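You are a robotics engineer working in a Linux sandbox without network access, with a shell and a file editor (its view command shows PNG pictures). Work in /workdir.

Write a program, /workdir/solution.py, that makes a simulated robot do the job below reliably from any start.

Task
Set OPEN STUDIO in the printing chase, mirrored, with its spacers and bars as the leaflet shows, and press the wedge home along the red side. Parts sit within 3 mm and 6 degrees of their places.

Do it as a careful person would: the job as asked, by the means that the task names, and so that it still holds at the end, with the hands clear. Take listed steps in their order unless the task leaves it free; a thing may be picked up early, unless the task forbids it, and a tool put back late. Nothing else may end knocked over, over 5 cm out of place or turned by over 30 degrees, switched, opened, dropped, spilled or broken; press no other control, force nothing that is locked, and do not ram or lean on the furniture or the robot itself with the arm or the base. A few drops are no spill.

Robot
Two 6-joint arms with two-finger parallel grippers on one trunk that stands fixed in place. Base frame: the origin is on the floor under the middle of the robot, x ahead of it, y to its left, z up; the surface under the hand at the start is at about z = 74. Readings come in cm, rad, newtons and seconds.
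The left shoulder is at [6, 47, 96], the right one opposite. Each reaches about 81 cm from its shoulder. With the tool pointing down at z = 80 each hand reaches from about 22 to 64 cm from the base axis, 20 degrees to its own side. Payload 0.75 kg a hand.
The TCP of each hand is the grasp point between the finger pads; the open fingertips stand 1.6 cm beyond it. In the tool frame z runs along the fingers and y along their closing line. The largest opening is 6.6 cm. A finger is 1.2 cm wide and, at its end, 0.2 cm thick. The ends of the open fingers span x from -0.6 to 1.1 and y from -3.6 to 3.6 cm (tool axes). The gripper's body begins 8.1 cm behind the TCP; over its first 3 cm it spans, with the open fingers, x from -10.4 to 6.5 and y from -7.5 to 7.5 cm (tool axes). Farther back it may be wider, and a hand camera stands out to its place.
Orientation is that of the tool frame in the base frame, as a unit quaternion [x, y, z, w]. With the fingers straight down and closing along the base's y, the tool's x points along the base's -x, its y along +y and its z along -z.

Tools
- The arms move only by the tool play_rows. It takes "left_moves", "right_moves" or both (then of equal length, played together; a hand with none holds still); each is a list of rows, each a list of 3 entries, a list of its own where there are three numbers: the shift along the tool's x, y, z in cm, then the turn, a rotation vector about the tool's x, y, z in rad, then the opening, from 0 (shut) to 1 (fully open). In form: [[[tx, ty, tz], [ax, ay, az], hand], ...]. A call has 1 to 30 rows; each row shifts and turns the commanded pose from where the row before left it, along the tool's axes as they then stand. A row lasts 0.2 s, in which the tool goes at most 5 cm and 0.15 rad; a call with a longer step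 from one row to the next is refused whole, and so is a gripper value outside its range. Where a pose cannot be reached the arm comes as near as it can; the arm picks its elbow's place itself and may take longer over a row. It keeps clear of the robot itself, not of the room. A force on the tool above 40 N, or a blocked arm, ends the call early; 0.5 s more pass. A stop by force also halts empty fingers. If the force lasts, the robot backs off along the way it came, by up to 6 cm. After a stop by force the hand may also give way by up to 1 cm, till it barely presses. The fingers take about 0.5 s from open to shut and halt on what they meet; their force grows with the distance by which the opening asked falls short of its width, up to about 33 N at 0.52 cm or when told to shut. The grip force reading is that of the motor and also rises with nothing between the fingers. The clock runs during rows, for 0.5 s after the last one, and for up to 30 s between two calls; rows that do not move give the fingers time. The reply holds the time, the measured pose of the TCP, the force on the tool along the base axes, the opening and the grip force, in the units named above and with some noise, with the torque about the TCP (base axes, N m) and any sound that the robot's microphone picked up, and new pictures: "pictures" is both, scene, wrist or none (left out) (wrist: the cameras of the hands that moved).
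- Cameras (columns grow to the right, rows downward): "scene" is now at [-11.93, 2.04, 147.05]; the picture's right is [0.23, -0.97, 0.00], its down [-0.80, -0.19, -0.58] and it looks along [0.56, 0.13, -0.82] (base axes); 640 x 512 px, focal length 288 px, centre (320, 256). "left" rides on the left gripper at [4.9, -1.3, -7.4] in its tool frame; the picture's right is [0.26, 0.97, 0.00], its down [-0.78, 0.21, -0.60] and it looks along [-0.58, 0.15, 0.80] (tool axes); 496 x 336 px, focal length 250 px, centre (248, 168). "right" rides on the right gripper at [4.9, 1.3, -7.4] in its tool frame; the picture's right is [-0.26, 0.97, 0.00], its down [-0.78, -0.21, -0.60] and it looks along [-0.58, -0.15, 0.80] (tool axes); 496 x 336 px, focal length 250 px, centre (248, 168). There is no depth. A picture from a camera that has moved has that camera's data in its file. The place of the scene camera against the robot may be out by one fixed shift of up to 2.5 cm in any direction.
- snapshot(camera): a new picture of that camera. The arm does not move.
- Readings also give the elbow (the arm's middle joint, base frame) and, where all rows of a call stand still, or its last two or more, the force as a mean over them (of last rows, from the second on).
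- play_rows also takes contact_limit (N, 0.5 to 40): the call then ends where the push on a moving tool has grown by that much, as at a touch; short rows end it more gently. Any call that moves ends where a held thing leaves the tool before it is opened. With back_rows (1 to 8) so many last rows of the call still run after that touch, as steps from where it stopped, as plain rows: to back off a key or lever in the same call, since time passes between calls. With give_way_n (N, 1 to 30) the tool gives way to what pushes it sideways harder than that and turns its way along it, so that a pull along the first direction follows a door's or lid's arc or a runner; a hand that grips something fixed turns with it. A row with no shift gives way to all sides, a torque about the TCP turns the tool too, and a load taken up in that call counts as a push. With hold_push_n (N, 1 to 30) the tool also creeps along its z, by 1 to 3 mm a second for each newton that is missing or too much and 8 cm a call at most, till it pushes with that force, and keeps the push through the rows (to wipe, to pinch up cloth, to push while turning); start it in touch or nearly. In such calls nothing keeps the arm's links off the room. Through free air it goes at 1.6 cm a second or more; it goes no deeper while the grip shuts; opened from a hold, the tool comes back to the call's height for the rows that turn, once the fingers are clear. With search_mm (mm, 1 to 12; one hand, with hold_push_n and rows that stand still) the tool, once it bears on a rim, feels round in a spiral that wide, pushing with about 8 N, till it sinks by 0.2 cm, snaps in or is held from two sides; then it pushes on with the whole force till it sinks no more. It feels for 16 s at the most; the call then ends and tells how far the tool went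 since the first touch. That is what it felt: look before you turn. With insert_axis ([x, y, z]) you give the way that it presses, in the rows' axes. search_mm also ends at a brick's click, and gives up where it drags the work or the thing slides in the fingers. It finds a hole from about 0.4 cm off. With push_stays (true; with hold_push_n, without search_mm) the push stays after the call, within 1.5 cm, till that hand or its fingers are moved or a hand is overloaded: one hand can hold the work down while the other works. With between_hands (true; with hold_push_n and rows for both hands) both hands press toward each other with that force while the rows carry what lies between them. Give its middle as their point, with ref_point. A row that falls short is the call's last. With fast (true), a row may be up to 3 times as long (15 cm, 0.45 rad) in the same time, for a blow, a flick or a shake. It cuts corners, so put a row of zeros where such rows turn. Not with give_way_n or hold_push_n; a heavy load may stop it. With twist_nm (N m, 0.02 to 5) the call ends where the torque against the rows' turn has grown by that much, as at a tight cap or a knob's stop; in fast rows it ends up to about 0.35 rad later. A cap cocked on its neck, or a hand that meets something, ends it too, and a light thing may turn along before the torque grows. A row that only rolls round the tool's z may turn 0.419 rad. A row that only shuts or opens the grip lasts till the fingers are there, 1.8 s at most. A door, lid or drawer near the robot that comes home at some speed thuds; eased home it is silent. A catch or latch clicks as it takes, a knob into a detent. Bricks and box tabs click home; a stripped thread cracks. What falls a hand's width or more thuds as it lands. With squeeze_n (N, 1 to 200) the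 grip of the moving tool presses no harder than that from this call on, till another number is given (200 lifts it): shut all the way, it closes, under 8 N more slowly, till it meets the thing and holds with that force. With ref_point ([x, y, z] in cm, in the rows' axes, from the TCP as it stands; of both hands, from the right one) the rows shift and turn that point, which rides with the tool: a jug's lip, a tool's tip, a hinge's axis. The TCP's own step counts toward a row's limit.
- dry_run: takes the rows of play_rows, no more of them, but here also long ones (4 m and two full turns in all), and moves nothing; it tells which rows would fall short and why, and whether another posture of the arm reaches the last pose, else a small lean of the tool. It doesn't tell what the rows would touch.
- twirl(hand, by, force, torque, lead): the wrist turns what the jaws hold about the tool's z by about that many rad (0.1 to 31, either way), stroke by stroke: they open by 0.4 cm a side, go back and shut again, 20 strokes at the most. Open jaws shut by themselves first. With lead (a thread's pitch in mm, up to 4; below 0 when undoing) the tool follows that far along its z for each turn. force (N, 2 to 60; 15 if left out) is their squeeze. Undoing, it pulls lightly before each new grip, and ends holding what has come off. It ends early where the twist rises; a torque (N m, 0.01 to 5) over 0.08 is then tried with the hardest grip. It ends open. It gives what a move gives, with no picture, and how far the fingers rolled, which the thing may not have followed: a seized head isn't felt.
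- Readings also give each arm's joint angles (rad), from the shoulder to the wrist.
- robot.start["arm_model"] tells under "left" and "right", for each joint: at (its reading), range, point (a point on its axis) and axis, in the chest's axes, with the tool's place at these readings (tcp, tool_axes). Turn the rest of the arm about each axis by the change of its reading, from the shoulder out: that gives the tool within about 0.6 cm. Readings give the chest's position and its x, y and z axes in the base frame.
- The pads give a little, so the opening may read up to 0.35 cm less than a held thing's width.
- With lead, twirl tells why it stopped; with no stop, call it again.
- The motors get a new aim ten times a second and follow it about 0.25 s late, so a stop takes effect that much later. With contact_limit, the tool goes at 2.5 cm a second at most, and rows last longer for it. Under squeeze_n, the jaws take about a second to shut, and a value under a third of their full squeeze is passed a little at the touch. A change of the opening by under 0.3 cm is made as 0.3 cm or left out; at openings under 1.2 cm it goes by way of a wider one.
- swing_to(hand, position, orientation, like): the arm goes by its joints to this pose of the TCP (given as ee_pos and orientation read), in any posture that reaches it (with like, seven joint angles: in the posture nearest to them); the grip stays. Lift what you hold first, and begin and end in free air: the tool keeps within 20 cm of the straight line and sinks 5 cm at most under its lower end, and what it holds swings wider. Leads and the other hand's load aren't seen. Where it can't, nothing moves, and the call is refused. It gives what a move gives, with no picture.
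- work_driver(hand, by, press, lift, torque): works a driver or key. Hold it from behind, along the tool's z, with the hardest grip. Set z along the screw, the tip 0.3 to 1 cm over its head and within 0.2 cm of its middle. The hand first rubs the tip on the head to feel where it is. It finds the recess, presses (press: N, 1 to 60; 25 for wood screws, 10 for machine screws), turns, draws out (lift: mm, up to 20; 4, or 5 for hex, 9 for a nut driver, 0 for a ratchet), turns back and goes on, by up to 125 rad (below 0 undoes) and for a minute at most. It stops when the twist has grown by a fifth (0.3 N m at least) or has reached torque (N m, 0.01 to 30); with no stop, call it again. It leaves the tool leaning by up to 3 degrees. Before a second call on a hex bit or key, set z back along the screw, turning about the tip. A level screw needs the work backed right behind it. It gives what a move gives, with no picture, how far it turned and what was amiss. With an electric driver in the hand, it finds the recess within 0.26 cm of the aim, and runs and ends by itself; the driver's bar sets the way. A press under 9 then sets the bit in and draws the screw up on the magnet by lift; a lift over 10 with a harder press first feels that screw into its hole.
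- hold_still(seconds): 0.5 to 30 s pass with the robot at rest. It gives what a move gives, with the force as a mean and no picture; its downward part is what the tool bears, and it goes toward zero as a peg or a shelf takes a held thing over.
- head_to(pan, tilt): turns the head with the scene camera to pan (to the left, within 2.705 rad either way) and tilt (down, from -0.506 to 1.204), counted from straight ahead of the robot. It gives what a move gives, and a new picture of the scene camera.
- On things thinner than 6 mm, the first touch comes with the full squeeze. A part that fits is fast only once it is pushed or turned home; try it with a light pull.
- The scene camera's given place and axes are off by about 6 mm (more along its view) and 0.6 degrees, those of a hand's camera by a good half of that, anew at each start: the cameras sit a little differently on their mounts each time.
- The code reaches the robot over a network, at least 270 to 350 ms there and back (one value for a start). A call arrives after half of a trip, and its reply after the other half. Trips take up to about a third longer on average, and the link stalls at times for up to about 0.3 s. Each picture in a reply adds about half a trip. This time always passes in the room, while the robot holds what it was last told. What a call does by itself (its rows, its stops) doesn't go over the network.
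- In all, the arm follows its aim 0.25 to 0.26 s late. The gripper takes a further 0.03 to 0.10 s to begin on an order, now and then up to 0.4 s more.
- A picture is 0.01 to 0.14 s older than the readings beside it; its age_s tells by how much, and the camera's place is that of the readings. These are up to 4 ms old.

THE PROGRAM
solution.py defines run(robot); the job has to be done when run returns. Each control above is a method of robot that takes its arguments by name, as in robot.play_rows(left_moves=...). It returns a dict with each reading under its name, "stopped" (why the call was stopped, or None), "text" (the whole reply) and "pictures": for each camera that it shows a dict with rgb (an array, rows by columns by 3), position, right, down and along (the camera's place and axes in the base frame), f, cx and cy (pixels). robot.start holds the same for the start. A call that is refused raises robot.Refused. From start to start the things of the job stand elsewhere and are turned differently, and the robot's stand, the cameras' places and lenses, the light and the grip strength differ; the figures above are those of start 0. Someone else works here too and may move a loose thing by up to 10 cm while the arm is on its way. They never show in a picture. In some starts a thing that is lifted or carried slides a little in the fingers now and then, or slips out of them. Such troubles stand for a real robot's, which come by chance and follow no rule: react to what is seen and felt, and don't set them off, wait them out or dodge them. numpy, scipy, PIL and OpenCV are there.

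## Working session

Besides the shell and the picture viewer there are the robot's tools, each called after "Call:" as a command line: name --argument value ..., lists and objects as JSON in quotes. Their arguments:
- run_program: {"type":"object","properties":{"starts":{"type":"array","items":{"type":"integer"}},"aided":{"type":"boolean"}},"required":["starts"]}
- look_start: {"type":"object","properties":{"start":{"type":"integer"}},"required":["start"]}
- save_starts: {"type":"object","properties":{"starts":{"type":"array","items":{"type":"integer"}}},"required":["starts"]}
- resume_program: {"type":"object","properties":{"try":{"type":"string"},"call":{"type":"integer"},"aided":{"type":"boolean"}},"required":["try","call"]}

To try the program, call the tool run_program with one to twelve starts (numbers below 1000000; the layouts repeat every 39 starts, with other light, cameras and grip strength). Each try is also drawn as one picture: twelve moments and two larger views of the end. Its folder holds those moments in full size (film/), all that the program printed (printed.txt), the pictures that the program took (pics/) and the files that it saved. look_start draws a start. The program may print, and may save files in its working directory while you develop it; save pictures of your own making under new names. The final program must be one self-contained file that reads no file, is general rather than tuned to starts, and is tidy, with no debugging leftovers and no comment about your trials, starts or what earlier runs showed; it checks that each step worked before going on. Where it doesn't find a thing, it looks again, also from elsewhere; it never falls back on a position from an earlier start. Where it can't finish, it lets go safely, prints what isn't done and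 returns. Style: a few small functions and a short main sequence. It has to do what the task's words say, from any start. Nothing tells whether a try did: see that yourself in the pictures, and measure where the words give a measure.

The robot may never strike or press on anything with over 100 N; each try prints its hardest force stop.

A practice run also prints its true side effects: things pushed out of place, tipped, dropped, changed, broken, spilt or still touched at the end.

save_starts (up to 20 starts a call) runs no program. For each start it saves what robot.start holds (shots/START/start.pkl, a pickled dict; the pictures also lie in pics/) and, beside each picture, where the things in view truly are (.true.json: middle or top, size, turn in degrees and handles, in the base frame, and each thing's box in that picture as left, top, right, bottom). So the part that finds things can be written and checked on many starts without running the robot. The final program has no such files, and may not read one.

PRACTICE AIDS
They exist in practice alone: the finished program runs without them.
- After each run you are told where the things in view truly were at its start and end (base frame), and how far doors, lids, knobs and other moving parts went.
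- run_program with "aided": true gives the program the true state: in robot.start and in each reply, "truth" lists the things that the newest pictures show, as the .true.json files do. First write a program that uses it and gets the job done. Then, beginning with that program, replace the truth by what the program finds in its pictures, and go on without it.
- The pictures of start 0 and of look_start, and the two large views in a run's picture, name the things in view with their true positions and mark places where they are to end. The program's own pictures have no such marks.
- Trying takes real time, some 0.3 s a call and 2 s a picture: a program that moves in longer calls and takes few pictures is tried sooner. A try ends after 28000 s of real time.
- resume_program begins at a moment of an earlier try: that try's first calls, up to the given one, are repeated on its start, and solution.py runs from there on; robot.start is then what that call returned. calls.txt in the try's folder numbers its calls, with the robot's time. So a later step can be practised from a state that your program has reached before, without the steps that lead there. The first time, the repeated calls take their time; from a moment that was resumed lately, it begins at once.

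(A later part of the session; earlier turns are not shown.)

```bash
cd /workdir && cat src/p5_hand.py src/p7_plan.py
```

```text
# ---------------------------------------------------------------- a hand: soft joints, a camera and a gripper

BIAS = rad([0, 0.53, 0, 0, 0, 0])                       # command less reading of each joint at rest
SAG = rad([0, 1.5, 0.87, 0.83, 0.6, 0])                 # how that grows with the joint's load
FRICTION = rad([0.25, 0.25, 0.48, 0.15, 0.14, 0.35])    # and how much more it is in the way that the joint moved
LOAD_FRICTION = rad([0, 0.53, 0, 0, 0, 0])
STIFFNESS = np.array([68, 110, 150, 60, 130, 20]) * 100  # N cm a rad
ROBOT_BODY = Shape((1, 1, 1), "dark", boxes=[((-30, -70, 0), (18.5, 70, 84.7)), ((-9, 35, 0), (13.5, 59, 103)),
                                             ((-9, -59, 0), (13.5, -35, 103))])


class Hand:
    def __init__(self, robot, world, name):
        self.robot, self.world, self.name, self.side = robot, world, name, SIDES[name]
        self.cells = slice(0, 28) if name == "left" else slice(28, 56)
        self.read(robot.start)
        self.bias, self.last_view, self.opening = BIAS, self.q, OPENING
        self.command = self.q + self.lag(self.q, 0)
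        self.mounts, self.wood = [], None
        self.mount = (shift(4.85, 1.285 * self.side, -7.385) @ turn(Z, rad(-165.18 * self.side))
                      @ turn(Y, rad(36.63)) @ turn(Z, -np.pi / 2))
        self.nominal_mount = self.mount
        self.held = self.grasp = None       # the thing in the fingers and its pose in the hand's frame
        self.held_width, self.out = 0, True     # out: not parked
        self.oriented = False               # whether its camera has seen the chase

    def read(self, reply):
        self.q, self.width = np.delete(reply[self.name + "_joint angles"], 2), reply[self.name + "_width"]
        self.reply = reply
        self.world.snapped |= "snap" in reply.get("heard", "") or "click" in reply.get("heard", "")
        note("!heard" if "heard" in reply else "", reply.get("heard"))

    # The true pose differs from the read one by joint offsets, sag, and twists at the base and the tool.

    def error_frames(self):
        errors = self.world.errors[self.cells]
        base = nudged(shift(shoulder(self.side)), errors[10:16]) @ shift(-shoulder(self.side))
        return base, nudged(np.eye(4), errors[16:22] + errors[22:])

    def loads(self, q):
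        frames = joint_frames(self.side, q)
        moments = [np.cross(frames[j][..., :3, :3] @ joint_axes(self.side)[j],
                            frames[-1][..., :3, 3] - frames[j][..., :3, 3])[..., 2] for j in range(1, 5)]
        return np.stack(moments, -1) / 50

    def joint_errors(self, q):
        errors = self.world.errors[self.cells]
        return errors[:6] + (self.loads(q) * errors[6:10]) @ np.eye(6)[1:5]

    def pose_at(self, q):
        base, tool = self.error_frames()
        return base @ forward(self.side, q + self.joint_errors(q)) @ tool

    def joints_for(self, pose):
        base, tool = self.error_frames()
        q = inverse(self.side, inv(base) @ pose @ inv(tool))
        return q - self.joint_errors(q - self.joint_errors(q))

    def error_slopes(self):
        pose, joints = self.pose, jacobian(self.side, self.q + self.joint_errors(self.q))
        axes = np.kron(np.eye(2), pose[:3, :3])
        return np.c_[joints, joints[:, 1:5] * self.loads(self.q), lever(pose[:3, 3] - shoulder(self.side)), axes, axes]

    @property
    def pose(self):
        return self.pose_at(self.q)

    @property
    def other(self):
        return self.world.hands[self.name == "left"]

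    def reaches(self, poses):
        return within_range(self.joints_for(poses))

    # Moving

    def lag(self, q, ways):
        """How far the joints stay behind their command when they come to q in the given ways (+1 or -1)."""
        loads = self.loads(q) @ np.eye(6)[1:5]
        return self.bias + loads * SAG + ways * (FRICTION + np.abs(loads) * LOAD_FRICTION)

    def play(self, commands, **options):
        """Send joint commands as rows of tool steps; False if the robot ended the call early."""
        stations = [self.command]
        for command in commands:
            stations += list(np.linspace(stations[-1], command, int(np.abs(command - stations[-1]).sum() / 0.135) + 2)[1:])
        stations = np.array(stations)
        poses = forward(self.side, stations)
        steps = [twist_between(np.eye(4), inv(a) @ b) for a, b in zip(poses, poses[1:])]
        rows = [[step[:3].tolist(), step[3:].tolist(), self.opening / OPENING] for step in steps]
        for first in range(0, len(rows), 30):
            self.read(self.robot.play_rows(**{self.name + "_moves": rows[first:first + 30]}, **options))
            if self.held:
                self.held.pose = self.pose @ self.grasp
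            unreached = re.search(r"out of reach.*?row (\d+)", self.reply["text"])
            if unreached or self.reply["stopped"]:
                note("!cut short", self.reply["stopped"], [(k, v) for k, v in self.reply.items() if "reach" in k])
                self.command = self.q if self.reply["stopped"] else stations[first + int(unreached[1]) - 1]
                return False
        self.command = commands[-1]
        return True

    def drive(self, path, learn=True, friction=1):
        """Take the joints through a path, commanding ahead by their lag and learning from the miss."""
        ways = np.sign(np.round(np.diff(np.vstack([self.q, path]), axis=0), 6))
        leads = self.lag(path, ways * friction)
        commands = np.vstack([self.q + leads[0], path + leads])
        gap = int(np.abs(commands[0] - self.command).sum() / 0.07) + 1
        if not self.play(np.vstack([np.linspace(self.command, commands[0], gap + 1)[1:], commands[1:]])):
            raise Trouble(f"the {self.name} arm was stopped: {self.reply['stopped'] or 'out of reach'}")
        if learn:
            self.bias = self.bias + 0.25 * np.clip(path[-1] - self.q, -0.012, 0.012) * np.abs(ways[-1])

    def line(self, target, stride=0.7, learn=True):
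        """Move the hand straight to a nearby pose."""
        start = self.pose
        twist = twist_between(start, target)
        count = int(max(norm(twist[:3]) / stride, norm(twist[3:]) / 0.05)) + 1
        path = self.joints_for(nudged(start, np.linspace(0, 1, count + 1)[1:, None] * twist))
        if not within_range(path, 0.04).all():
            raise Trouble(f"the {self.name} arm cannot reach along its way")
        self.drive(path, learn)

    def settle(self, target, tolerance=0.1):
        """Go to a pose, then trim it with as few joints as will do, since each one that moves adds scatter."""
        scale, error, friction = np.array([1, 1, 1, 5, 5, 5]), np.zeros(6), 1
        self.line(target)
        for _ in range(5):
            before, error = error, twist_between(self.pose, target) * scale
            friction *= 0.5 if error @ before < 0 else 1        # an overshoot shows that there is less
            if norm(error[:3]) > 1.1 or (norm(error[:3]) < tolerance and norm(error[3:]) < 2 * tolerance):
                break
            slopes = self.error_slopes()[:, :6] * scale[:, None] * grid(*[(0, 1)] * 6)[1:, None]
            steps = np.linalg.pinv(slopes) @ error
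            costs = norm((slopes @ steps[..., None])[..., 0] - error, axis=1) ** 2 + (slopes ** 2).sum((1, 2)) * 4e-6
            self.drive(self.q + steps[costs.argmin()][None], friction=friction)
        note("settled", norm(self.pose[:3, 3] - target[:3, 3]))
        if norm(self.pose[:3, 3] - target[:3, 3]) > 0.35:
            raise Trouble(f"the {self.name} hand has met something")

    def shove(self, target):
        """Go on to a pose against friction, in steps, commanding ahead by what the joints give under the force."""
        start, way, force = self.pose, twist_between(self.pose, target), 0
        ahead = way[:3] / norm(way[:3])
        for share in (*np.linspace(0, 1, int(norm(way[:3]) / 2) + 2)[1:], 1, 1):
            goal = nudged(start, way * share)
            q = self.joints_for(goal)
            command = q + self.lag(q, 0) + force * ahead @ jacobian(self.side, q)[:3] / STIFFNESS
            moved = self.play(np.linspace(self.command, command, 5)[1:])
            short = (goal - self.pose)[:3, 3] @ ahead
            force = np.clip(force + 2.5 * short, 0, 24)
            note("shove", short, force, (goal - self.pose)[:3, 3], self.reply[self.name + "_wrist_force"])
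            if not moved or short > 3.5 or (share == 1 and short < 0.5):
                break

    def ease(self, offset):
        """Take the force off what the hand presses on, by a step too short to carry anything away."""
        self.drive(self.joints_for(shift(offset) @ self.pose)[None], learn=False, friction=0.8)

    def set_opening(self, opening, **options):
        before, self.opening = self.opening, float(np.clip(opening, 0, OPENING))
        if self.opening != before:
            self.play(np.array([self.command] * 2), **options)

    def rise(self, height, way=Z):
        """Back off by up to this much, as far as the arm reaches."""
        for target in shift(np.outer(np.linspace(height, 0.5, 4), way)) @ self.pose:
            if within_range(self.joints_for(target), 0.03):
                return self.line(target, stride=1.2, learn=False)

    # Holding

    def take(self, thing, width, squeeze=200):
        """Shut the fingers on a thing, which lines itself up between them."""
        opening, tips = self.opening, shift(TIP_MIDDLE, 0, TIP)
        self.set_opening(0, squeeze_n=squeeze)
        note("take", thing, width, self.width, inv(self.pose) @ thing.pose)
        if not -0.55 < self.width - width < 0.3:
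            self.set_opening(opening)
            thing.misses += 1
            raise Trouble(f"the fingers missed the {thing.kind}")
        grasp = inv(self.pose) @ thing.pose
        across = grasp[:3, np.abs(grasp[1, :3]).argmax()]
        self.grasp = tips @ turn(np.cross(across * np.sign(across[1]), Y)) @ inv(tips) @ grasp
        self.grasp[1, 3] = 0
        self.held, self.held_width, thing.held, thing.placed = thing, self.width, True, False

    def release(self, more):
        """Open the fingers by so much more than the held thing's width."""
        thing, self.held = self.held, None
        self.set_opening(self.held_width + 0.2 + more)
        thing.held = self.other.held is thing
        if not thing.held:
            pose = levelled(thing.pose)
            pose[2, 3] = self.world.ground(thing.position) + thing.shape.height(pose)
            self.world.reset(thing, pose, TUMBLED * 0.6)

    def inspect_load(self, picture):
        """Measure how the held thing sits in the fingers; False if it does not show there."""
        thing, pose = self.held, self.pose @ self.grasp
        about_tips = np.kron(np.eye(2), self.pose[:3, :3]) @ lever(self.grasp[:3, 3] - (TIP_MIDDLE, 0, TIP))
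        for scale in (1, 3):
            root = about_tips * (0.15 * scale, 0.04, 0.15 * scale, 0.05, 0.05 * scale, 0.03)
            guesses = nudged(pose, grid(np.linspace(-1.5, 1.5, 2 * scale + 3), (0,), (0,), (0,), (-1.5, 0, 1.5), (0,))
                             @ root.T)
            matches = [fit(picture, thing.shape, guess, root @ root.T, search=False) for guess in guesses]
            match = max(matches + [fit(picture, thing.shape, pose, root @ root.T)], key=lambda match: match.score)
            match = fit(picture, thing.shape, pose, root @ root.T, search=False, start=match.pose)
            note("load", thing, match, twist_between(self.grasp, inv(self.pose) @ match.pose))
            if match.score > (0.8 if scale == 1 else 0.68):
                self.grasp, thing.pose = inv(self.pose) @ match.pose, match.pose
                return True
        return False

    # Keeping clear

    def balls(self, width, load=None):
        """The hand's balls, with points on the edges of a load (shape, pose in the hand)."""
        if load is None:
            return hand_balls(width)
        shape, grasp = load
        points = grid(*[np.linspace(-half, half, int(half * 1.6) + 2) for half in shape.half])
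        return np.vstack([hand_balls(width), np.c_[apply(grasp, points), np.zeros(len(points))]])

    def clearance(self, poses, balls, without=()):
        """Least gap to the things, the table and the robot at each of the poses; the body counts as wider."""
        points = apply(poses, balls[:, :3])
        low, high = points.min((0, 1)) - 6, points.max((0, 1)) + 6
        near = [(shape, pose) for shape, pose in self.world.placed(self.held, *without)
                if ((pose[:3, 3] + shape.radius > low) & (pose[:3, 3] - shape.radius < high)).all()]
        if self.other.held and self.other.held not in without:
            near.append((HAND, self.other.pose))
        gaps = Solids(near + [(ROBOT_BODY, UPRIGHT)]).distance(points.reshape(-1, 3)).reshape(points.shape[:2])
        return (np.minimum(gaps, points[..., 2] - TABLE) - balls[:, 3] - 0.3 * (balls[:, 3] > 0)).min(1)

    def joint_path(self, stations, stride):
        path = []
        for a, b in zip(stations, stations[1:]):
            travel = norm(np.diff(forward(self.side, np.linspace(a, b, 5))[:, :3, 3], axis=0), axis=1).max() * 4
            path += list(np.linspace(a, b, int(max(travel / stride, np.abs(b - a).sum() / 0.13)) + 2)[1:])

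    def travel(self, target):
        """Go to a pose by a way that is clear, staying as low as the things on the table allow."""
        balls = self.balls(round(max(self.width, self.opening), 1), self.held and (self.held.shape, self.grasp))
        ends, goal = np.array([self.pose, target]), self.joints_for(target)
        margins = np.minimum(self.clearance(ends, balls) - 0.15, 1.0)
        detours = grid((0, -4, -9, -15), (0, -6, 6), (0, 1.5, 3.5, 7, 12))
        for detour in sorted(detours, key=lambda detour: norm(detour * (1.5, 1.6, 1))):
            stations = [self.q, *self.joints_for(shift(detour) @ ends)[:2 * detour.any()], goal]
            if not within_range(np.array(stations[1:]), 0.04).all():
                continue
            path = self.joint_path(stations, 2.2 if self.held else 3.2)
            poses = self.pose_at(path)
            needed = np.minimum(margins + 0.25 * norm(poses[:, None, :3, 3] - ends[:, :3, 3], axis=2), 1).min(1)
            if (self.clearance(poses, balls) > needed).all():
                return self.fly(path)
        raise NoWay(f"the {self.name} arm finds no clear way")

    def fly(self, path):
        """Drive through free air, where a wide miss means that the robot's command is not what it is taken for."""
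        bias = self.bias
        self.drive(path)
        if norm(self.pose[:3, 3] - self.pose_at(path[-1])[:3, 3]) > 0.9:
            note("!resync", self.q - path[-1])
            self.command, self.bias = self.command + self.q - path[-1], bias
            self.drive(self.joint_path([self.q, path[-1]], 1))

    def park(self):
        if self.out:
            self.travel(shift(29, -41 * self.side, 98) @ DOWN)
            self.out = False
< truncated lines 275-298 >
...], self.opening / OPENING]]},
                                       pictures="wrist"))
        data = self.reply["pictures"][self.name]
        return self.study(data)

    def study(self, data):
        if self.width > OPENING - 0.1 and len(self.mounts) < 3:
            self.calibrate(data)
        self.world.drift(self, norm(self.q - self.last_view))
        self.last_view, picture = self.q, Picture(data, self.pose @ self.mount)
        picture.mask_fingers(self.pose, self.width)
        picture.sort_colours(np.log([200, 160, 110]) if self.wood is None else self.wood)
        self.world.count += 1
        if self.held and self.inspect_load(picture):
            self.held.seen = self.world.count
        self.world.observe(self, picture)
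        return picture

    def aim(self, point, distance, bearing):
        """A clear pose from which the camera sees a point, as nearly from the given direction as it can."""
        outward = np.cross(point - shoulder(self.side), Z)
        outward /= norm(outward)
        yaw, lean, roll = rad(grid(range(0, 360, 20), (-15, 0, 15, 30, 45), (-20, 0, 20))).T
        poses = turn(outward, lean) @ turn(np.cross(outward, Z), roll) @ turn(Z, yaw) @ DOWN
        sights = (poses @ self.mount)[:, :3, :3] @ (0, -0.22, 0.975)
        poses[:, :3, 3] = point - distance * sights - apply(poses, self.mount[:3, 3])
        joints, balls, solids = self.joints_for(poses), hand_balls(OPENING), Solids(
            [(thing.shape, thing.pose) for thing in self.world.all("leaflet")])
        costs = norm(sights + bearing / norm(bearing), axis=1) + 0.08 * norm(joints - self.q, axis=1)
        for k in np.argsort(costs):
            if (within_range(joints[k]) and self.clearance(poses[k][None], balls)[0] > 2
                    and not solids.hide(point - distance * sights[k], point[None])[0]):
                return poses[k]
        return None


# ---------------------------------------------------------------- planning grips and moves

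GRIP_DEPTH = {"spacer": 0.6, "bar": 0.6, "wedge": 0.9}      # of the fingertips under the top; letters: 0.85
HOVER = 3.5                                                 # height over a grip from which a hand looks at it
NEVER = 1000                                                # the cost of what cannot be done


@dataclass
class Move:
    hand: Hand
    grip: np.ndarray        # pose of the hand in the thing's frame
    width: float
    opening: float
    target: np.ndarray      # where the thing is let go
    cost: float


def upright_frame(pose, closing):
    """Axes of a thing renamed so that z points up and y is its given closing axis."""
    up = np.abs(pose[2, :3]).argmax()
    frame, y, z = np.eye(4), np.eye(3)[closing], np.eye(3)[up] * np.sign(pose[2, up])
    frame[:3, :3] = np.c_[np.cross(y, z), y, z]
    return frame


def grip_choices(kind, pose, square=False, shallow=False):
    """Poses of the hand in the frame of a thing that lies as given, with the width and cost of each.

    Square grips close exactly along the thing's y and lean little; the others also serve at the edge of reach.
    """
    shape, choices = SHAPES[kind], []
    for closing in (1,) if square else range(3):
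        if closing == np.abs(pose[2, :3]).argmax() or shape.half[closing] > 2:
            continue
        frame = upright_frame(pose, closing)
        length, width, top = shape.half @ np.abs(frame[:3, :3])
        offsets = np.linspace(-1, 1, 5) * 4.5 if length > 4 else np.linspace(-1, 1, 3) * max(length - 0.7, 0.2)
        pitches, rolls, skews = range(-8, 9), np.arctan(np.linspace(-0.33, 0.33, 5) / width), (-0.25, 0, 0.25)
        leans = (range(-4, 5), (0,), (0,)) if square else (pitches, rolls, skews)
        offset, pitch, roll, skew, flip, rise = grid(offsets, *leans, (0, np.pi), (0, 0.3, 0.45)[:1 + 2 * shallow]).T
        tips = shift(np.outer(offset, X) + np.outer(max(top - GRIP_DEPTH.get(kind, 0.85), 0.7 - top) + rise, Z))
        tools = turn(Z, skew) @ turn(Y, pitch * rad(7.5)) @ turn(X, roll) @ turn(Z, flip) @ DOWN
        costs = 0.05 * pitch ** 2 + 12 * np.abs(roll) * width + 10 * np.abs(skew) + 0.6 * np.abs(offset) / offsets[-1]
        choices.append((frame @ tips @ tools @ FROM_TIPS, np.full(len(costs), 2 * width), costs + 4 * rise))
    return [np.concatenate(column) for column in zip(*choices)]


def reach_cost(hand, poses):
    """Nothing for poses well within an arm's reach, more near its limits, and NEVER beyond them or at the trunk."""
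    joints = hand.joints_for(poses)
    slack = np.minimum(joints - JOINT_MIN, JOINT_MAX - joints).min(-1)
    at_trunk = norm(np.maximum(apply(poses, HAND_CORNERS) - ROBOT_BODY.boxes[0, 1], 0), axis=-1).min(-1) < 2.4
    return np.where((slack > 0.02) & ~at_trunk, 1.5 * np.maximum(1 - slack / 0.25, 0), NEVER)


def approach(pose, grip, heights):
    """Poses of the hand at heights over a grip, along the thing's own upward axis."""
    return pose @ shift(np.outer(heights, upright_frame(pose, 0)[:3, 2])) @ grip


def way_in(hand, thing, grip, width):
    """The cost of how tightly the fingers pass to a grip, and the opening with which they do so best."""
    poses, ways = approach(thing.pose, grip, (0, 1, 2, HOVER)), []
    for opening in width + np.array([1.7, 1.1, 0.7]):
        ways.append((hand.clearance(poses, hand_balls(opening)).min(), opening))
        if not -0.5 < ways[-1][0] < 0.55:
            break
    gap, opening = max(ways)
    return 8 * max(0.6 - gap, 0) if gap > 0.15 else NEVER, opening


def lift_needed(hand, thing, pose, width):
    """How far over its seat a thing must be let go for the fingers to clear the chase and what is in it."""
    lifts = np.arange(0.1, 1.0, 0.05)
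    poses = shift(np.outer(lifts, Z)) @ pose
    clear = np.all([hand.clearance(poses, hand_balls(width + more), [thing]) > gap
                    for more, gap in ((0.3, 0.1), (0.7, 0.15))], 0)
    return lifts[clear.argmax()] if clear.any() else NEVER


def cheapest(world, thing, choices, ending, least=0):
    """The cheapest move by one of the grips; ending(hand, grip, width) gives the cost and place of its release."""
    grips, widths, costs = choices
    options = [(cost, hand, grip, width) for hand in world.hands if not hand.held
               for cost, grip, width in zip(costs + reach_cost(hand, thing.pose @ grips), grips, widths)]
    best = Move(None, None, 0, 0, None, NEVER)
    for cost, hand, grip, width in sorted(options, key=FIRST)[:1500]:
        if cost + least >= best.cost:
            break
        tightness, opening = way_in(hand, thing, grip, width)
        if cost + tightness + least < best.cost:
            release, target = ending(hand, grip, width)
            best = min(best, Move(hand, grip, width, opening, target, cost + tightness + release), key=BY_COST)
    return best


def seats_for(kind, seat):
    return [target for target in seat @ SHAPES[kind].alike if target[2, 2] > 0.5]


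def plan_seating(world, thing, seat):
    """The best single move that takes a thing to its seat in the chase."""
    def ending(hand, grip, width):
        cost, target = min(((2 * reach_cost(hand, target @ grip), target) for target in seats_for(thing.kind, seat)),
                           key=FIRST)
        return cost + (3 * lift_needed(hand, thing, target @ grip, width) if cost < NEVER else 0), target
    if not thing.upright:
        return Move(None, None, 0, 0, None, NEVER)
    return cheapest(world, thing, grip_choices(thing.kind, thing.pose, True, world.in_chase(thing)), ending)


def free_spots(world, thing, orientation):
    """Poses in which a thing can be put down on the bare table, well clear of the others and of the chase's way."""
    shape, home = thing.shape, world.home[:3, 3]
    places = grid(np.arange(max(home[0] - 22, 25), home[0] + 4, 3.5), home[1] + np.arange(-42, 43, 3.5), (TABLE,))
    poses = (shift(places + Z * shape.height(orientation))[:, None] @ turn(Z, rad(np.arange(0, 360, 45)))
             @ orientation).reshape(-1, 4, 4)
    points = apply(poses, grid(np.linspace(-1, 1, 2 + int(shape.half[0])), (-1, 1), (-1, 1)) * shape.half)
    solids = Solids(world.placed(thing) + [(SHAPES["chase"], work_place(world))])
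    gaps = np.array([solids.distance(outline * (1, 1, 0) + (TABLE + 0.4) * Z).min() for outline in points])
    return poses[(gaps > 2.8) & (points[..., 0].min(1) > home[0] - 24.5)]


def work_place(world):
    """Where the chase is filled: drawn toward the robot, so that the hands reach it upright."""
    return shift(-np.clip(world.home[0, 3] - 37, 0, 17) * X) @ world.home


def seating_costs(world, kind, poses, seat):
    """Cost of the move to its seat for a thing in each of these poses, going by reach alone."""
    poses = poses @ SHAPES[kind].alike[(poses[0] @ SHAPES[kind].alike)[:, 2, 2].argmax()]
    best = 40 - 15 * poses[:, 2, 2] + 0.2 * norm(poses[:, :2, 3] - seat[:2, 3], axis=1)
    for hand, target in itertools.product(world.hands, seats_for(kind, seat) * int(poses[0, 2, 2] > 0.9)):
        grips, _, costs = grip_choices(kind, poses[0], square=True)
        costs = costs + 2 * reach_cost(hand, target @ grips)
        for k in np.argsort(costs)[:6]:
            best = np.minimum(best, costs[k] + reach_cost(hand, poses @ grips[k]))
    return best


def plan_staging(world, thing, seat):
    """The best move that puts a thing down where, and turned as, it is easier to take to its seat.

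    A thing on its side is rolled nearly a quarter turn between a grip and a release that lean opposite ways.
    """
    level = shift(-thing.position) @ levelled(thing.pose)
    rolled = thing.shape.radius < 4 and not thing.upright
    spins = [0 * Z] + [axis for axis in np.r_[np.eye(3), -np.eye(3)] if rolled and abs(level[2, :3] @ axis) < 0.5]
    targets, later = [], []
    for spin in spins:
        spots = free_spots(world, thing, level @ turn(spin, np.pi / 2))
        targets += list(spots @ turn(spin, -0.2))
        later += list(seating_costs(world, thing.kind, spots, seat)) if len(spots) else []
    if not targets:
        raise Trouble("no free place on the table")
    targets = np.array(targets)
    targets[:, 2, 3] = TABLE + thing.shape.height(targets) + 0.1
    distances = norm(targets[:, :3, 3] - thing.position, axis=1)
    later = later + 0.03 * distances + 3 * thing.staged * (distances < 5)

    def ending(hand, grip, width):
        costs = np.where((targets @ grip)[:, 2, 2] < -0.62, later, NEVER)
        near = np.argsort(costs)[:300]
        costs = costs[near] + reach_cost(hand, targets[near] @ grip)
        for k in np.argsort(costs)[:5]:
            poses = shift(np.outer((0, HOVER), Z)) @ targets[near[k]] @ grip
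            if hand.clearance(poses, hand_balls(width + 1), [thing]).min() > 0.15:
                return costs[k], targets[near[k]]
        return NEVER, None
    choices = grip_choices(thing.kind, thing.pose, shallow=world.in_chase(thing))
    return cheapest(world, thing, choices, ending, later.min() + 0.5)


def plan_handover(world, wedge, seat):
    """The best move that holds a lying wedge out by one end, half raised, for the other hand to take by its top."""
    level = shift(-wedge.position) @ levelled(wedge.pose)
    raised = max(level @ turn(X, rad([-55, 55])), key=lambda pose: pose[2, 2])
    places = grid((28, 33, 38, 43), world.chase.position[1] + np.array([-26, -21, -16, 16, 21]), (TABLE + 4.5,))
    targets = (shift(places)[:, None] @ turn(Z, rad(np.arange(0, 360, 15))) @ raised).reshape(-1, 4, 4)
    takes, _, leans = grip_choices("wedge", UPRIGHT, square=True)
    later = {}
    for hand in world.hands:
        seating = np.min([reach_cost(hand, target @ takes) for target in seats_for("wedge", seat)], 0)
        later[hand.other] = (leans + 2 * seating + reach_cost(hand, targets[:, None] @ takes)
                             + NEVER * (targets[:, 1, 2:3] * hand.side > -0.35))

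    def ending(hand, grip, width):
        apart = (takes[:, 0, 3] - grip[0, 3]) * np.sign(grip[0, 3]) < -5.5
        apart &= (takes[:, 0, 2] - grip[0, 2]) * np.sign(grip[0, 3]) > -0.15
        costs = (later[hand][:, apart].min(1, initial=NEVER) + reach_cost(hand, targets @ grip)
                 + 0.03 * norm(targets[:, :3, 3] - wedge.position, axis=1))
        for k in np.argsort(costs)[:min(8, (costs < NEVER).sum())]:
            take = takes[apart][later[hand][k, apart].argmin()]
            if min(hand.clearance((targets[k] @ tool)[None], hand.balls(OPENING, (wedge.shape, inv(tool))), [wedge])[0]
                   for tool in (grip, take)) > 1:
                return costs[k], targets[k]
        return NEVER, None
    grips, widths, costs = grip_choices("wedge", wedge.pose)
    return cheapest(world, wedge, (grips, widths, costs + NEVER * (np.abs(grips[:, 0, 3]) < 3)), ending, 1.5)


def plan_push(world, path, opening, facing=UPRIGHT, steady=False, touched=None):
    """Cost, hand and its poses in the chase's frame, for the best way to take the fingertips along a path.

    A steady hand keeps one lean all along.
    """
    inside, ways = [touched] if touched else [thing for thing in world.things if thing.placed] + [world.chase], []
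    pitches = np.arange(-4, 5)
    for hand, flip in itertools.product(world.hands, (UPRIGHT, HALF_TURN)):
        choices = path[:, None] @ facing @ turn(Y, pitches * rad(7.5)) @ flip @ DOWN @ FROM_TIPS
        costs = reach_cost(hand, world.chase.pose @ choices) + 0.05 * pitches ** 2
        costs = np.maximum(costs, costs.max(0) * steady)
        poses = choices[np.arange(len(path)), costs.argmin(1)]
        blocked = hand.clearance(world.chase.pose @ poses, hand_balls(opening), inside).min() < 0.1
        ways.append((costs.min(1).max() - 0.5 * hand.out + NEVER * blocked, hand, poses))
    return min(ways, key=FIRST)


def roomier_place(world, thing):
    """The short shift that slides a thing most freely away from what is round it."""
    ways = [length * np.array([np.cos(angle), np.sin(angle), 0])
            for length in (1, 1.7, 2.5) for angle in heading(world.chase.pose) + rad(np.arange(0, 360, 22.5))]
    outline = apply(thing.pose, grid(*[np.linspace(-0.97, 0.97, 5)] * 3) * thing.shape.half)
    outline[:, 2], solids = outline[:, 2].min() + 1, Solids(world.placed(thing))

    def room(way):
        gaps = [solids.distance(outline + share * way) for share in (0.3, 0.6, 1)]
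        return np.minimum(gaps[-1], 1).mean() + 10 * np.minimum(gaps, 0).mean()
    return max(ways, key=room)


def layout():
    """Kind and pose in the chase of each part, in the order of setting: each row from the right."""
    parts, far = [], INNER[1]
    for row in (("spacer", *"OPEN", "spacer"), ("bar",), tuple("STUDIO"), ("bar",), ("wedge",)):
        right = INNER[0] - 0.15 * (len(row) == 1)
        for kind in row:
            half = SHAPES[kind].half
            parts.append((kind, shift(right - half[0], far - half[1], FLOOR + half[2])))
            right -= 2 * half[0]
        far -= 2 * half[1]
    return parts
```

```bash
cd /workdir && sed -n 272,302p src/p5_hand.py; cat src/p6_survey.py src/dev.py
```

```text
        if self.out:
            self.travel(shift(29, -41 * self.side, 98) @ DOWN)
            self.out = False

    def make_way(self):
        """Get the other hand out of this one's way."""
        self.other.park()
        self.out = True

    # Seeing

    def calibrate(self, data):
        """Find where the camera sits from the open fingertips in its picture, and the table's colour."""
        picture, about_eye = Picture(data, self.nominal_mount), lever(-self.nominal_mount[:3, 3])
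        spread = about_eye @ np.diag([0.3, 0.3, 0.45, 0.003, 0.003, 0.003]) ** 2 @ about_eye.T
        match = fit(picture, FINGERTIPS, UPRIGHT, spread)
        if match.score > 0.8:
            self.mounts.append(twist_between(self.nominal_mount, inv(match.pose) @ self.nominal_mount))
            self.mount = nudged(self.nominal_mount, np.median(self.mounts, 0))
        if self.wood is None:
            red, green, blue = np.moveaxis(picture.log, -1, 0)
            warm = (red - blue > 0.3) & (red - green < 0.45) & (red > np.median(red))
            self.wood = np.median(picture.log[warm], 0) if warm.mean() > 0.05 else None

    def see(self):
        """Take a picture and bring the known things up to date with it."""
        self.read(self.robot.play_rows(**{self.name + "_moves": [[[0, 0, 0], [0, 0, 0], self.opening / OPENING]]},
                                       pictures="wrist"))
        data = self.reply["pictures"][self.name]
        return self.study(data)



# ---------------------------------------------------------------- finding the things

TOPPLED = [turn(axis, angle) for axis in (Y, X) for angle in (np.pi / 2, -np.pi / 2)] + [turn(Y, np.pi)]


def look(world, point, distance, bearing=(-0.3, 0, 1), hands=None):
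    """Have the nearest hand that can do so take a picture of a point; gives the hand and the picture."""
    point = np.array(point, float)
    for hand in hands or sorted(world.hands, key=lambda hand: norm(point - shoulder(hand.side)) - 12 * hand.out):
        pose = hand.aim(point, distance, np.array(bearing, float))
        if pose is not None:
            hand.make_way()
            hand.opening = 0 if hand.held else OPENING
            try:
                hand.travel(pose)
            except NoWay:
                continue
            return hand, hand.see()
    return None, None


def scan(hand, picture, centre, kinds, toppled=False):
    """Take in all things of the given kinds that show round a point of a picture."""
    world = hand.world
    if any(kind in LETTER_WIDTH for kind in kinds):
        world.discover(hand, picture, spot_letters(picture, centre, 16))
    for kind in kinds:
        rests = TOPPLED * toppled if kind in LETTER_WIDTH else [UPRIGHT]
        rests = rests + {"wedge": TOPPLED[2:3], "spacer": TOPPLED[2:3] * toppled}.get(kind, [])
        for rest in rests * (world.lacks(kind) or kind in FLAT_KINDS):
            world.discover(hand, picture, spot_boxes(picture, kind, rest, centre, 26 if kind in FLAT_KINDS else 18))


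def follow_forme(world, picture, around):
    """Find a chase that is too full to show its outline by the letters that are set in it."""
    spots, letters = spot_letters(picture, around, 16), [thing for thing in world.forme if thing.kind in LETTERS]

    def support(motion):
        return sum(kind == thing.kind and norm(apply(motion, thing.position)[:2] - pose[:2, 3]) < 1.2
                   for _, kind, pose in spots for thing in letters)
    motions = [shift(*pose[:2, 3], 0) @ turn(Z, heading(pose @ flip) - heading(thing.pose)) @ shift(-thing.position * (1, 1, 0))
               for _, kind, pose in spots for thing in letters if kind == thing.kind for flip in thing.shape.alike]
    motion = max(motions, key=support, default=None)
    if motions and support(motion) >= max(3, len(letters) / 2):
        world.slide_chase(motion @ world.chase.pose, 1)


def find_chase(world, hand, around):
    """Find the chase from high up, so that this hand learns where it is in relation to it."""
    for offset in sorted(grid((0, -9, 7), (0, -12, 12), (0,)), key=norm):
        _, picture = look(world, around + offset, 36, (-0.45, -0.1 * hand.side, 1), [hand])
        if picture and not world.shown("chase"):
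            follow_forme(world, picture, around + offset)
            scan(hand, picture, around + offset, ["chase"])
            world.observe(hand, picture)
        if picture and world.shown("chase"):
            hand.oriented = True
            return world.chase
    raise Trouble(f"the {hand.name} hand does not find the chase")


def inspect(world, thing, bearing):
    """Look closely at a doubtful find; at a fallen letter from the side that shows its face or its foot."""
    thing.inspected, side = True, thing.pose[:3, 2] * (1, 1, 0)
    look(world, thing.position, 12 + 1.5 * thing.shape.radius, Z - side * np.sign(side[0]) if thing.fallen else bearing)


def search(world, kinds, around):
    """Look over the table, from a place outward and from several sides, till none of the kinds is lacking."""
    sweeps = (((0, 0), (-0.3, 0, 1)), ((6, 6), (-0.1, 0.5, 1)), ((0, 6), (-0.1, -0.5, 1)), ((6, 0), (0.2, 0, 1)))
    stations = [(norm(point - around) + 14 * k, point, bearing, k > 0) for k, (offset, bearing) in enumerate(sweeps)
                for point in world.home[:3, 3] + grid(range(-17, 15, 10), range(-36, 48, 12), (0,)) + (*offset, 0)]
    stations = [(0, around, (-0.3, 0, 1), False)] + sorted(stations, key=lambda station: station[0])
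    for _, point, bearing, toppled in stations[:60]:
        hand, picture = look(world, point, 24, bearing)
        if picture:
            scan(hand, picture, point, kinds, toppled or sum(world.lacks(kind) for kind in kinds) == 1)
        for thing in world.things[:]:
            if thing.kind in kinds and world.lacks(thing.kind) and not (thing.sure or thing.misses or thing.inspected):
                inspect(world, thing, bearing)
        if not any(world.lacks(kind) for kind in kinds):
            return
    raise Trouble("not found: " + ", ".join(kind for kind in kinds if world.lacks(kind)))


def survey(world):
    """Find the chase with both hands, then the boards beside it and everything that goes into it."""
    for hand in world.hands:
        if not hand.mounts:
            hand.see()
    for hand, board, kinds in zip(world.hands, BOARDS, (LETTERS, PARTS)):
        known = world.all("chase")
        chase = find_chase(world, hand, known[0].position if known else np.array([49, 8, TABLE]))
        if not world.all("leaflet"):
            behind = shift(chase.position + (15, 0, 14)) @ turn(Z, -np.pi / 2)
            world.add("leaflet", behind, [2.5, 2.5, 0.01, 0.001, 0.001, 0.04])
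        middle = chase.position - 21 * hand.side * Y
        for point, distance in ((middle - 2 * X, 34), (chase.position, 24), (middle - 2 * X, 27)):
            _, picture = look(world, point, distance, (-0.45, -0.2 * hand.side, 1), [hand])
            if picture and not any(thing.sure for thing in world.all(board)):
                scan(hand, picture, middle, [board])
        world.home = chase.pose
        search(world, kinds, middle)
    world.home = world.chase.pose
    return True
# ---- development harness
import pickle, time, traceback
np.set_printoptions(precision=2,suppress=True,linewidth=200)
LOG=[];DEV={'call':0,'truth':[],'world':None}
def fmt(a):
    if isinstance(a,Thing): return f'{a.kind}#{a.slot}'
    if isinstance(a,Hand): return a.name
    if isinstance(a,Match): return f'[s{a.score:.2f} n{a.count} {fmt(a.pose)}]'
    if isinstance(a,np.ndarray) and a.shape==(4,4): return f'({a[0,3]:.2f},{a[1,3]:.2f},{a[2,3]:.2f} y{np.degrees(heading(a)):.1f} t{np.degrees(np.arccos(np.clip(a[2,2],-1,1))):.1f})'
    if isinstance(a,(float,np.floating)): return f'{a:.2f}'
    return str(a)
def note(*a):
    if a[0]=='': return
    LOG.append(f"{DEV['call']:4d} "+' '.join(fmt(x) for x in a))
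    if a[0] in ('!trouble','!dropped','!cut short','!earlier','!resync') and sum(l[4:]==LOG[-1][4:] for l in LOG)<2: print(LOG[-1][:110])
def kind_of(t):
    n=t['name']
    if n.startswith('letter'): return n.split()[1].upper()
    if n=='furniture board': return 'bar board' if t['size'][0]<20 else 'letter board'
    return {'printing chase':'chase','metal spacer':'spacer','spacing bar':'bar','locking wedge':'wedge','forme leaflet':'leaflet'}.get(n,n)
class Recorder:
    def __init__(s,robot): s.robot,s.start,s.Refused,s.calls=robot,robot.start,robot.Refused,[];s.keep('start',{},robot.start)
    def keep(s,name,kw,r):
        c={k:v for k,v in r.items() if k!='pictures'};c['pictures']={n:{k:v for k,v in p.items() if k!='rgb'} for n,p in (r.get('pictures') or {}).items()}
        s.calls.append((name,kw,c));DEV['call']=len(s.calls)-1
        if r.get('pictures') and r.get('truth'): DEV['truth']=r['truth']
    def __getattr__(s,name):
        def f(**kw):
            r=getattr(s.robot,name)(**kw);s.keep(name,kw,r);return r
        return f
_run=globals().get('run')
def run(robot):
    rec=Recorder(robot);t=time.time()
    try: _run(rec)
    except Exception: print(traceback.format_exc()[-1200:])
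    finally:
        print(f'calls {len(rec.calls)} pics {sum(bool(c[2]["pictures"]) for c in rec.calls)} real {time.time()-t:.0f}s cpu {time.process_time():.0f}s clock {rec.calls[-1][2]["clock"]:.0f}')
        open('log.txt','w').write('\n'.join(LOG)+'\n');pickle.dump(rec.calls,open('rec.pkl','wb'));pickle.dump(SNAPS,open('snaps.pkl','wb'));pickle.dump(CHECKS,open('checks.pkl','wb'))
def all_truth(calls):
    T={}
    for c in calls:
        for t in c[2].get('truth') or []: T[(t['name'],tuple(t['centre']))]=t
    return list(T.values())
def compare(world,truth):
    """rigid-align estimates with truth"""
    pairs=[]
    for th in world.things:
        c=[t for t in truth if kind_of(t)==th.kind]
        if c: pairs.append((th,min(c,key=lambda t:norm(np.array(t['centre'])-th.position))))
    A=np.array([th.position for th,t in pairs if th.kind!='leaflet']);B=np.array([t['centre'] for th,t in pairs if th.kind!='leaflet'])
    w=np.ones(len(A))
    for _ in range(4):
        a,b=np.average(A,0,w),np.average(B,0,w);H=((A-a)[:,:2]*w[:,None]).T@(B-b)[:,:2];ang=np.arctan2(H[0,1]-H[1,0],H[0,0]+H[1,1])
        M=shift(b[0],b[1],0)@turn(Z,ang)@shift(-a[0],-a[1],0);w=1/(1+(norm(apply(M,A)-B,axis=1)/.3)**2)
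    out=[]
    for th,t in pairs:
        P=M@th.pose;e=P[:3,3]-t['centre'];per=180 if len(th.shape.alike)>1 else 360
        dy=(np.degrees(heading(P))-t['yaw']+per/2)%per-per/2;tilt=np.degrees(np.arccos(np.clip(P[2,2],-1,1)));tilt=min(tilt,180-tilt) if th.kind in('spacer','bar') else tilt
        dt=tilt-t['tilt'];dt=(dt+45)%90-45 if th.kind=='bar' else dt
        out.append((th,e,dy,dt))
    return M,out,[kind_of(t) for t in truth if not any(t is u for _,u in pairs)]
def compare_now(world,calls):
    truth=all_truth(calls)
    if not truth: return
    M,out,missing=compare(world,truth);print(fmt(M),'missing',missing,[k for k in FLAT_KINDS+('A','R') if not world.all(k)],'rms',np.round(np.sqrt(np.median([e**2 for _,e,_,_ in out],0)),2))
    for th,e,dy,dt in out:
        if norm(e)>.8 or (th.kind!='spacer' and (abs(dy)>6 or abs(dt)>8)) or th.misses: print('   ',fmt(th),np.round(e,2),f'{dy:.1f} {dt:.1f} flat{th.flat:d} m{th.misses} s{th.sightings} d{th.detail:.1f} r{th.rating:.2f}')
def true_misfit(kind,slot):
    T=DEV['truth'];c=[t for t in T if kind_of(t)=='chase'];P=[t for t in T if kind_of(t)==kind]
    if c: DEV['chase']=c[0]
    if not P or 'chase' not in DEV: return 'n/a'
    c=DEV['chase'];C=shift(*c['centre'])@turn(Z,rad(c['yaw']));t=min(P,key=lambda t:norm(apply(C,slot[:3,3])-t['centre']))
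    d=apply(inv(C),t['centre'])-slot[:3,3]
    return f"true({d[0]:.1f},{d[1]:.1f},{d[2]:.1f} y{(t['yaw']-c['yaw']+90)%180-90:.0f} t{t['tilt']}) ch{c['centre'][:2]}{c['yaw']:.0f}"
SNAPS=[];CHECKS={}
def checkpoint(world):
    CHECKS[DEV['call']]=pickle.dumps(([dict(t.__dict__) for t in world.things],{k:[t.slot for t in v] if k=='forme' else v for k,v in world.__dict__.items() if k not in('things','hands')},[{k:v for k,v in h.__dict__.items() if k not in('world','held','robot','reply')} for h in world.hands]))
def restore(robot,blob):
    T,W,H=pickle.loads(blob);w=World(robot);w.__dict__.update(W)
    for d in T: t=Thing(d['kind'],d['pose'],d['slot']);t.__dict__.update(d);w.things.append(t)
    w.forme=[[t for t in w.things if t.slot==k][0] for k in w.forme]
    for h,d in zip(w.hands,H): h.__dict__.update(d);h.robot=robot;h.read(robot.start)
    return w
_study=Hand.study
def study(s,data):
    before=[(t.kind,t.slot,t.pose.copy(),t.held,t.placed) for t in s.world.things];g=s.grasp if s.held else None;hp=s.pose
    p=_study(s,data)
    SNAPS.append(dict(call=DEV['call'],hand=s.name,hand_before=hp,hand_pose=s.pose,mount=s.mount,width=s.width,wood=s.wood,before=before,grasp_before=g,grasp=s.grasp if s.held else None,things=[(t.kind,t.slot,t.pose.copy(),t.held,t.placed) for t in s.world.things]))
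    return p
Hand.study=study
```

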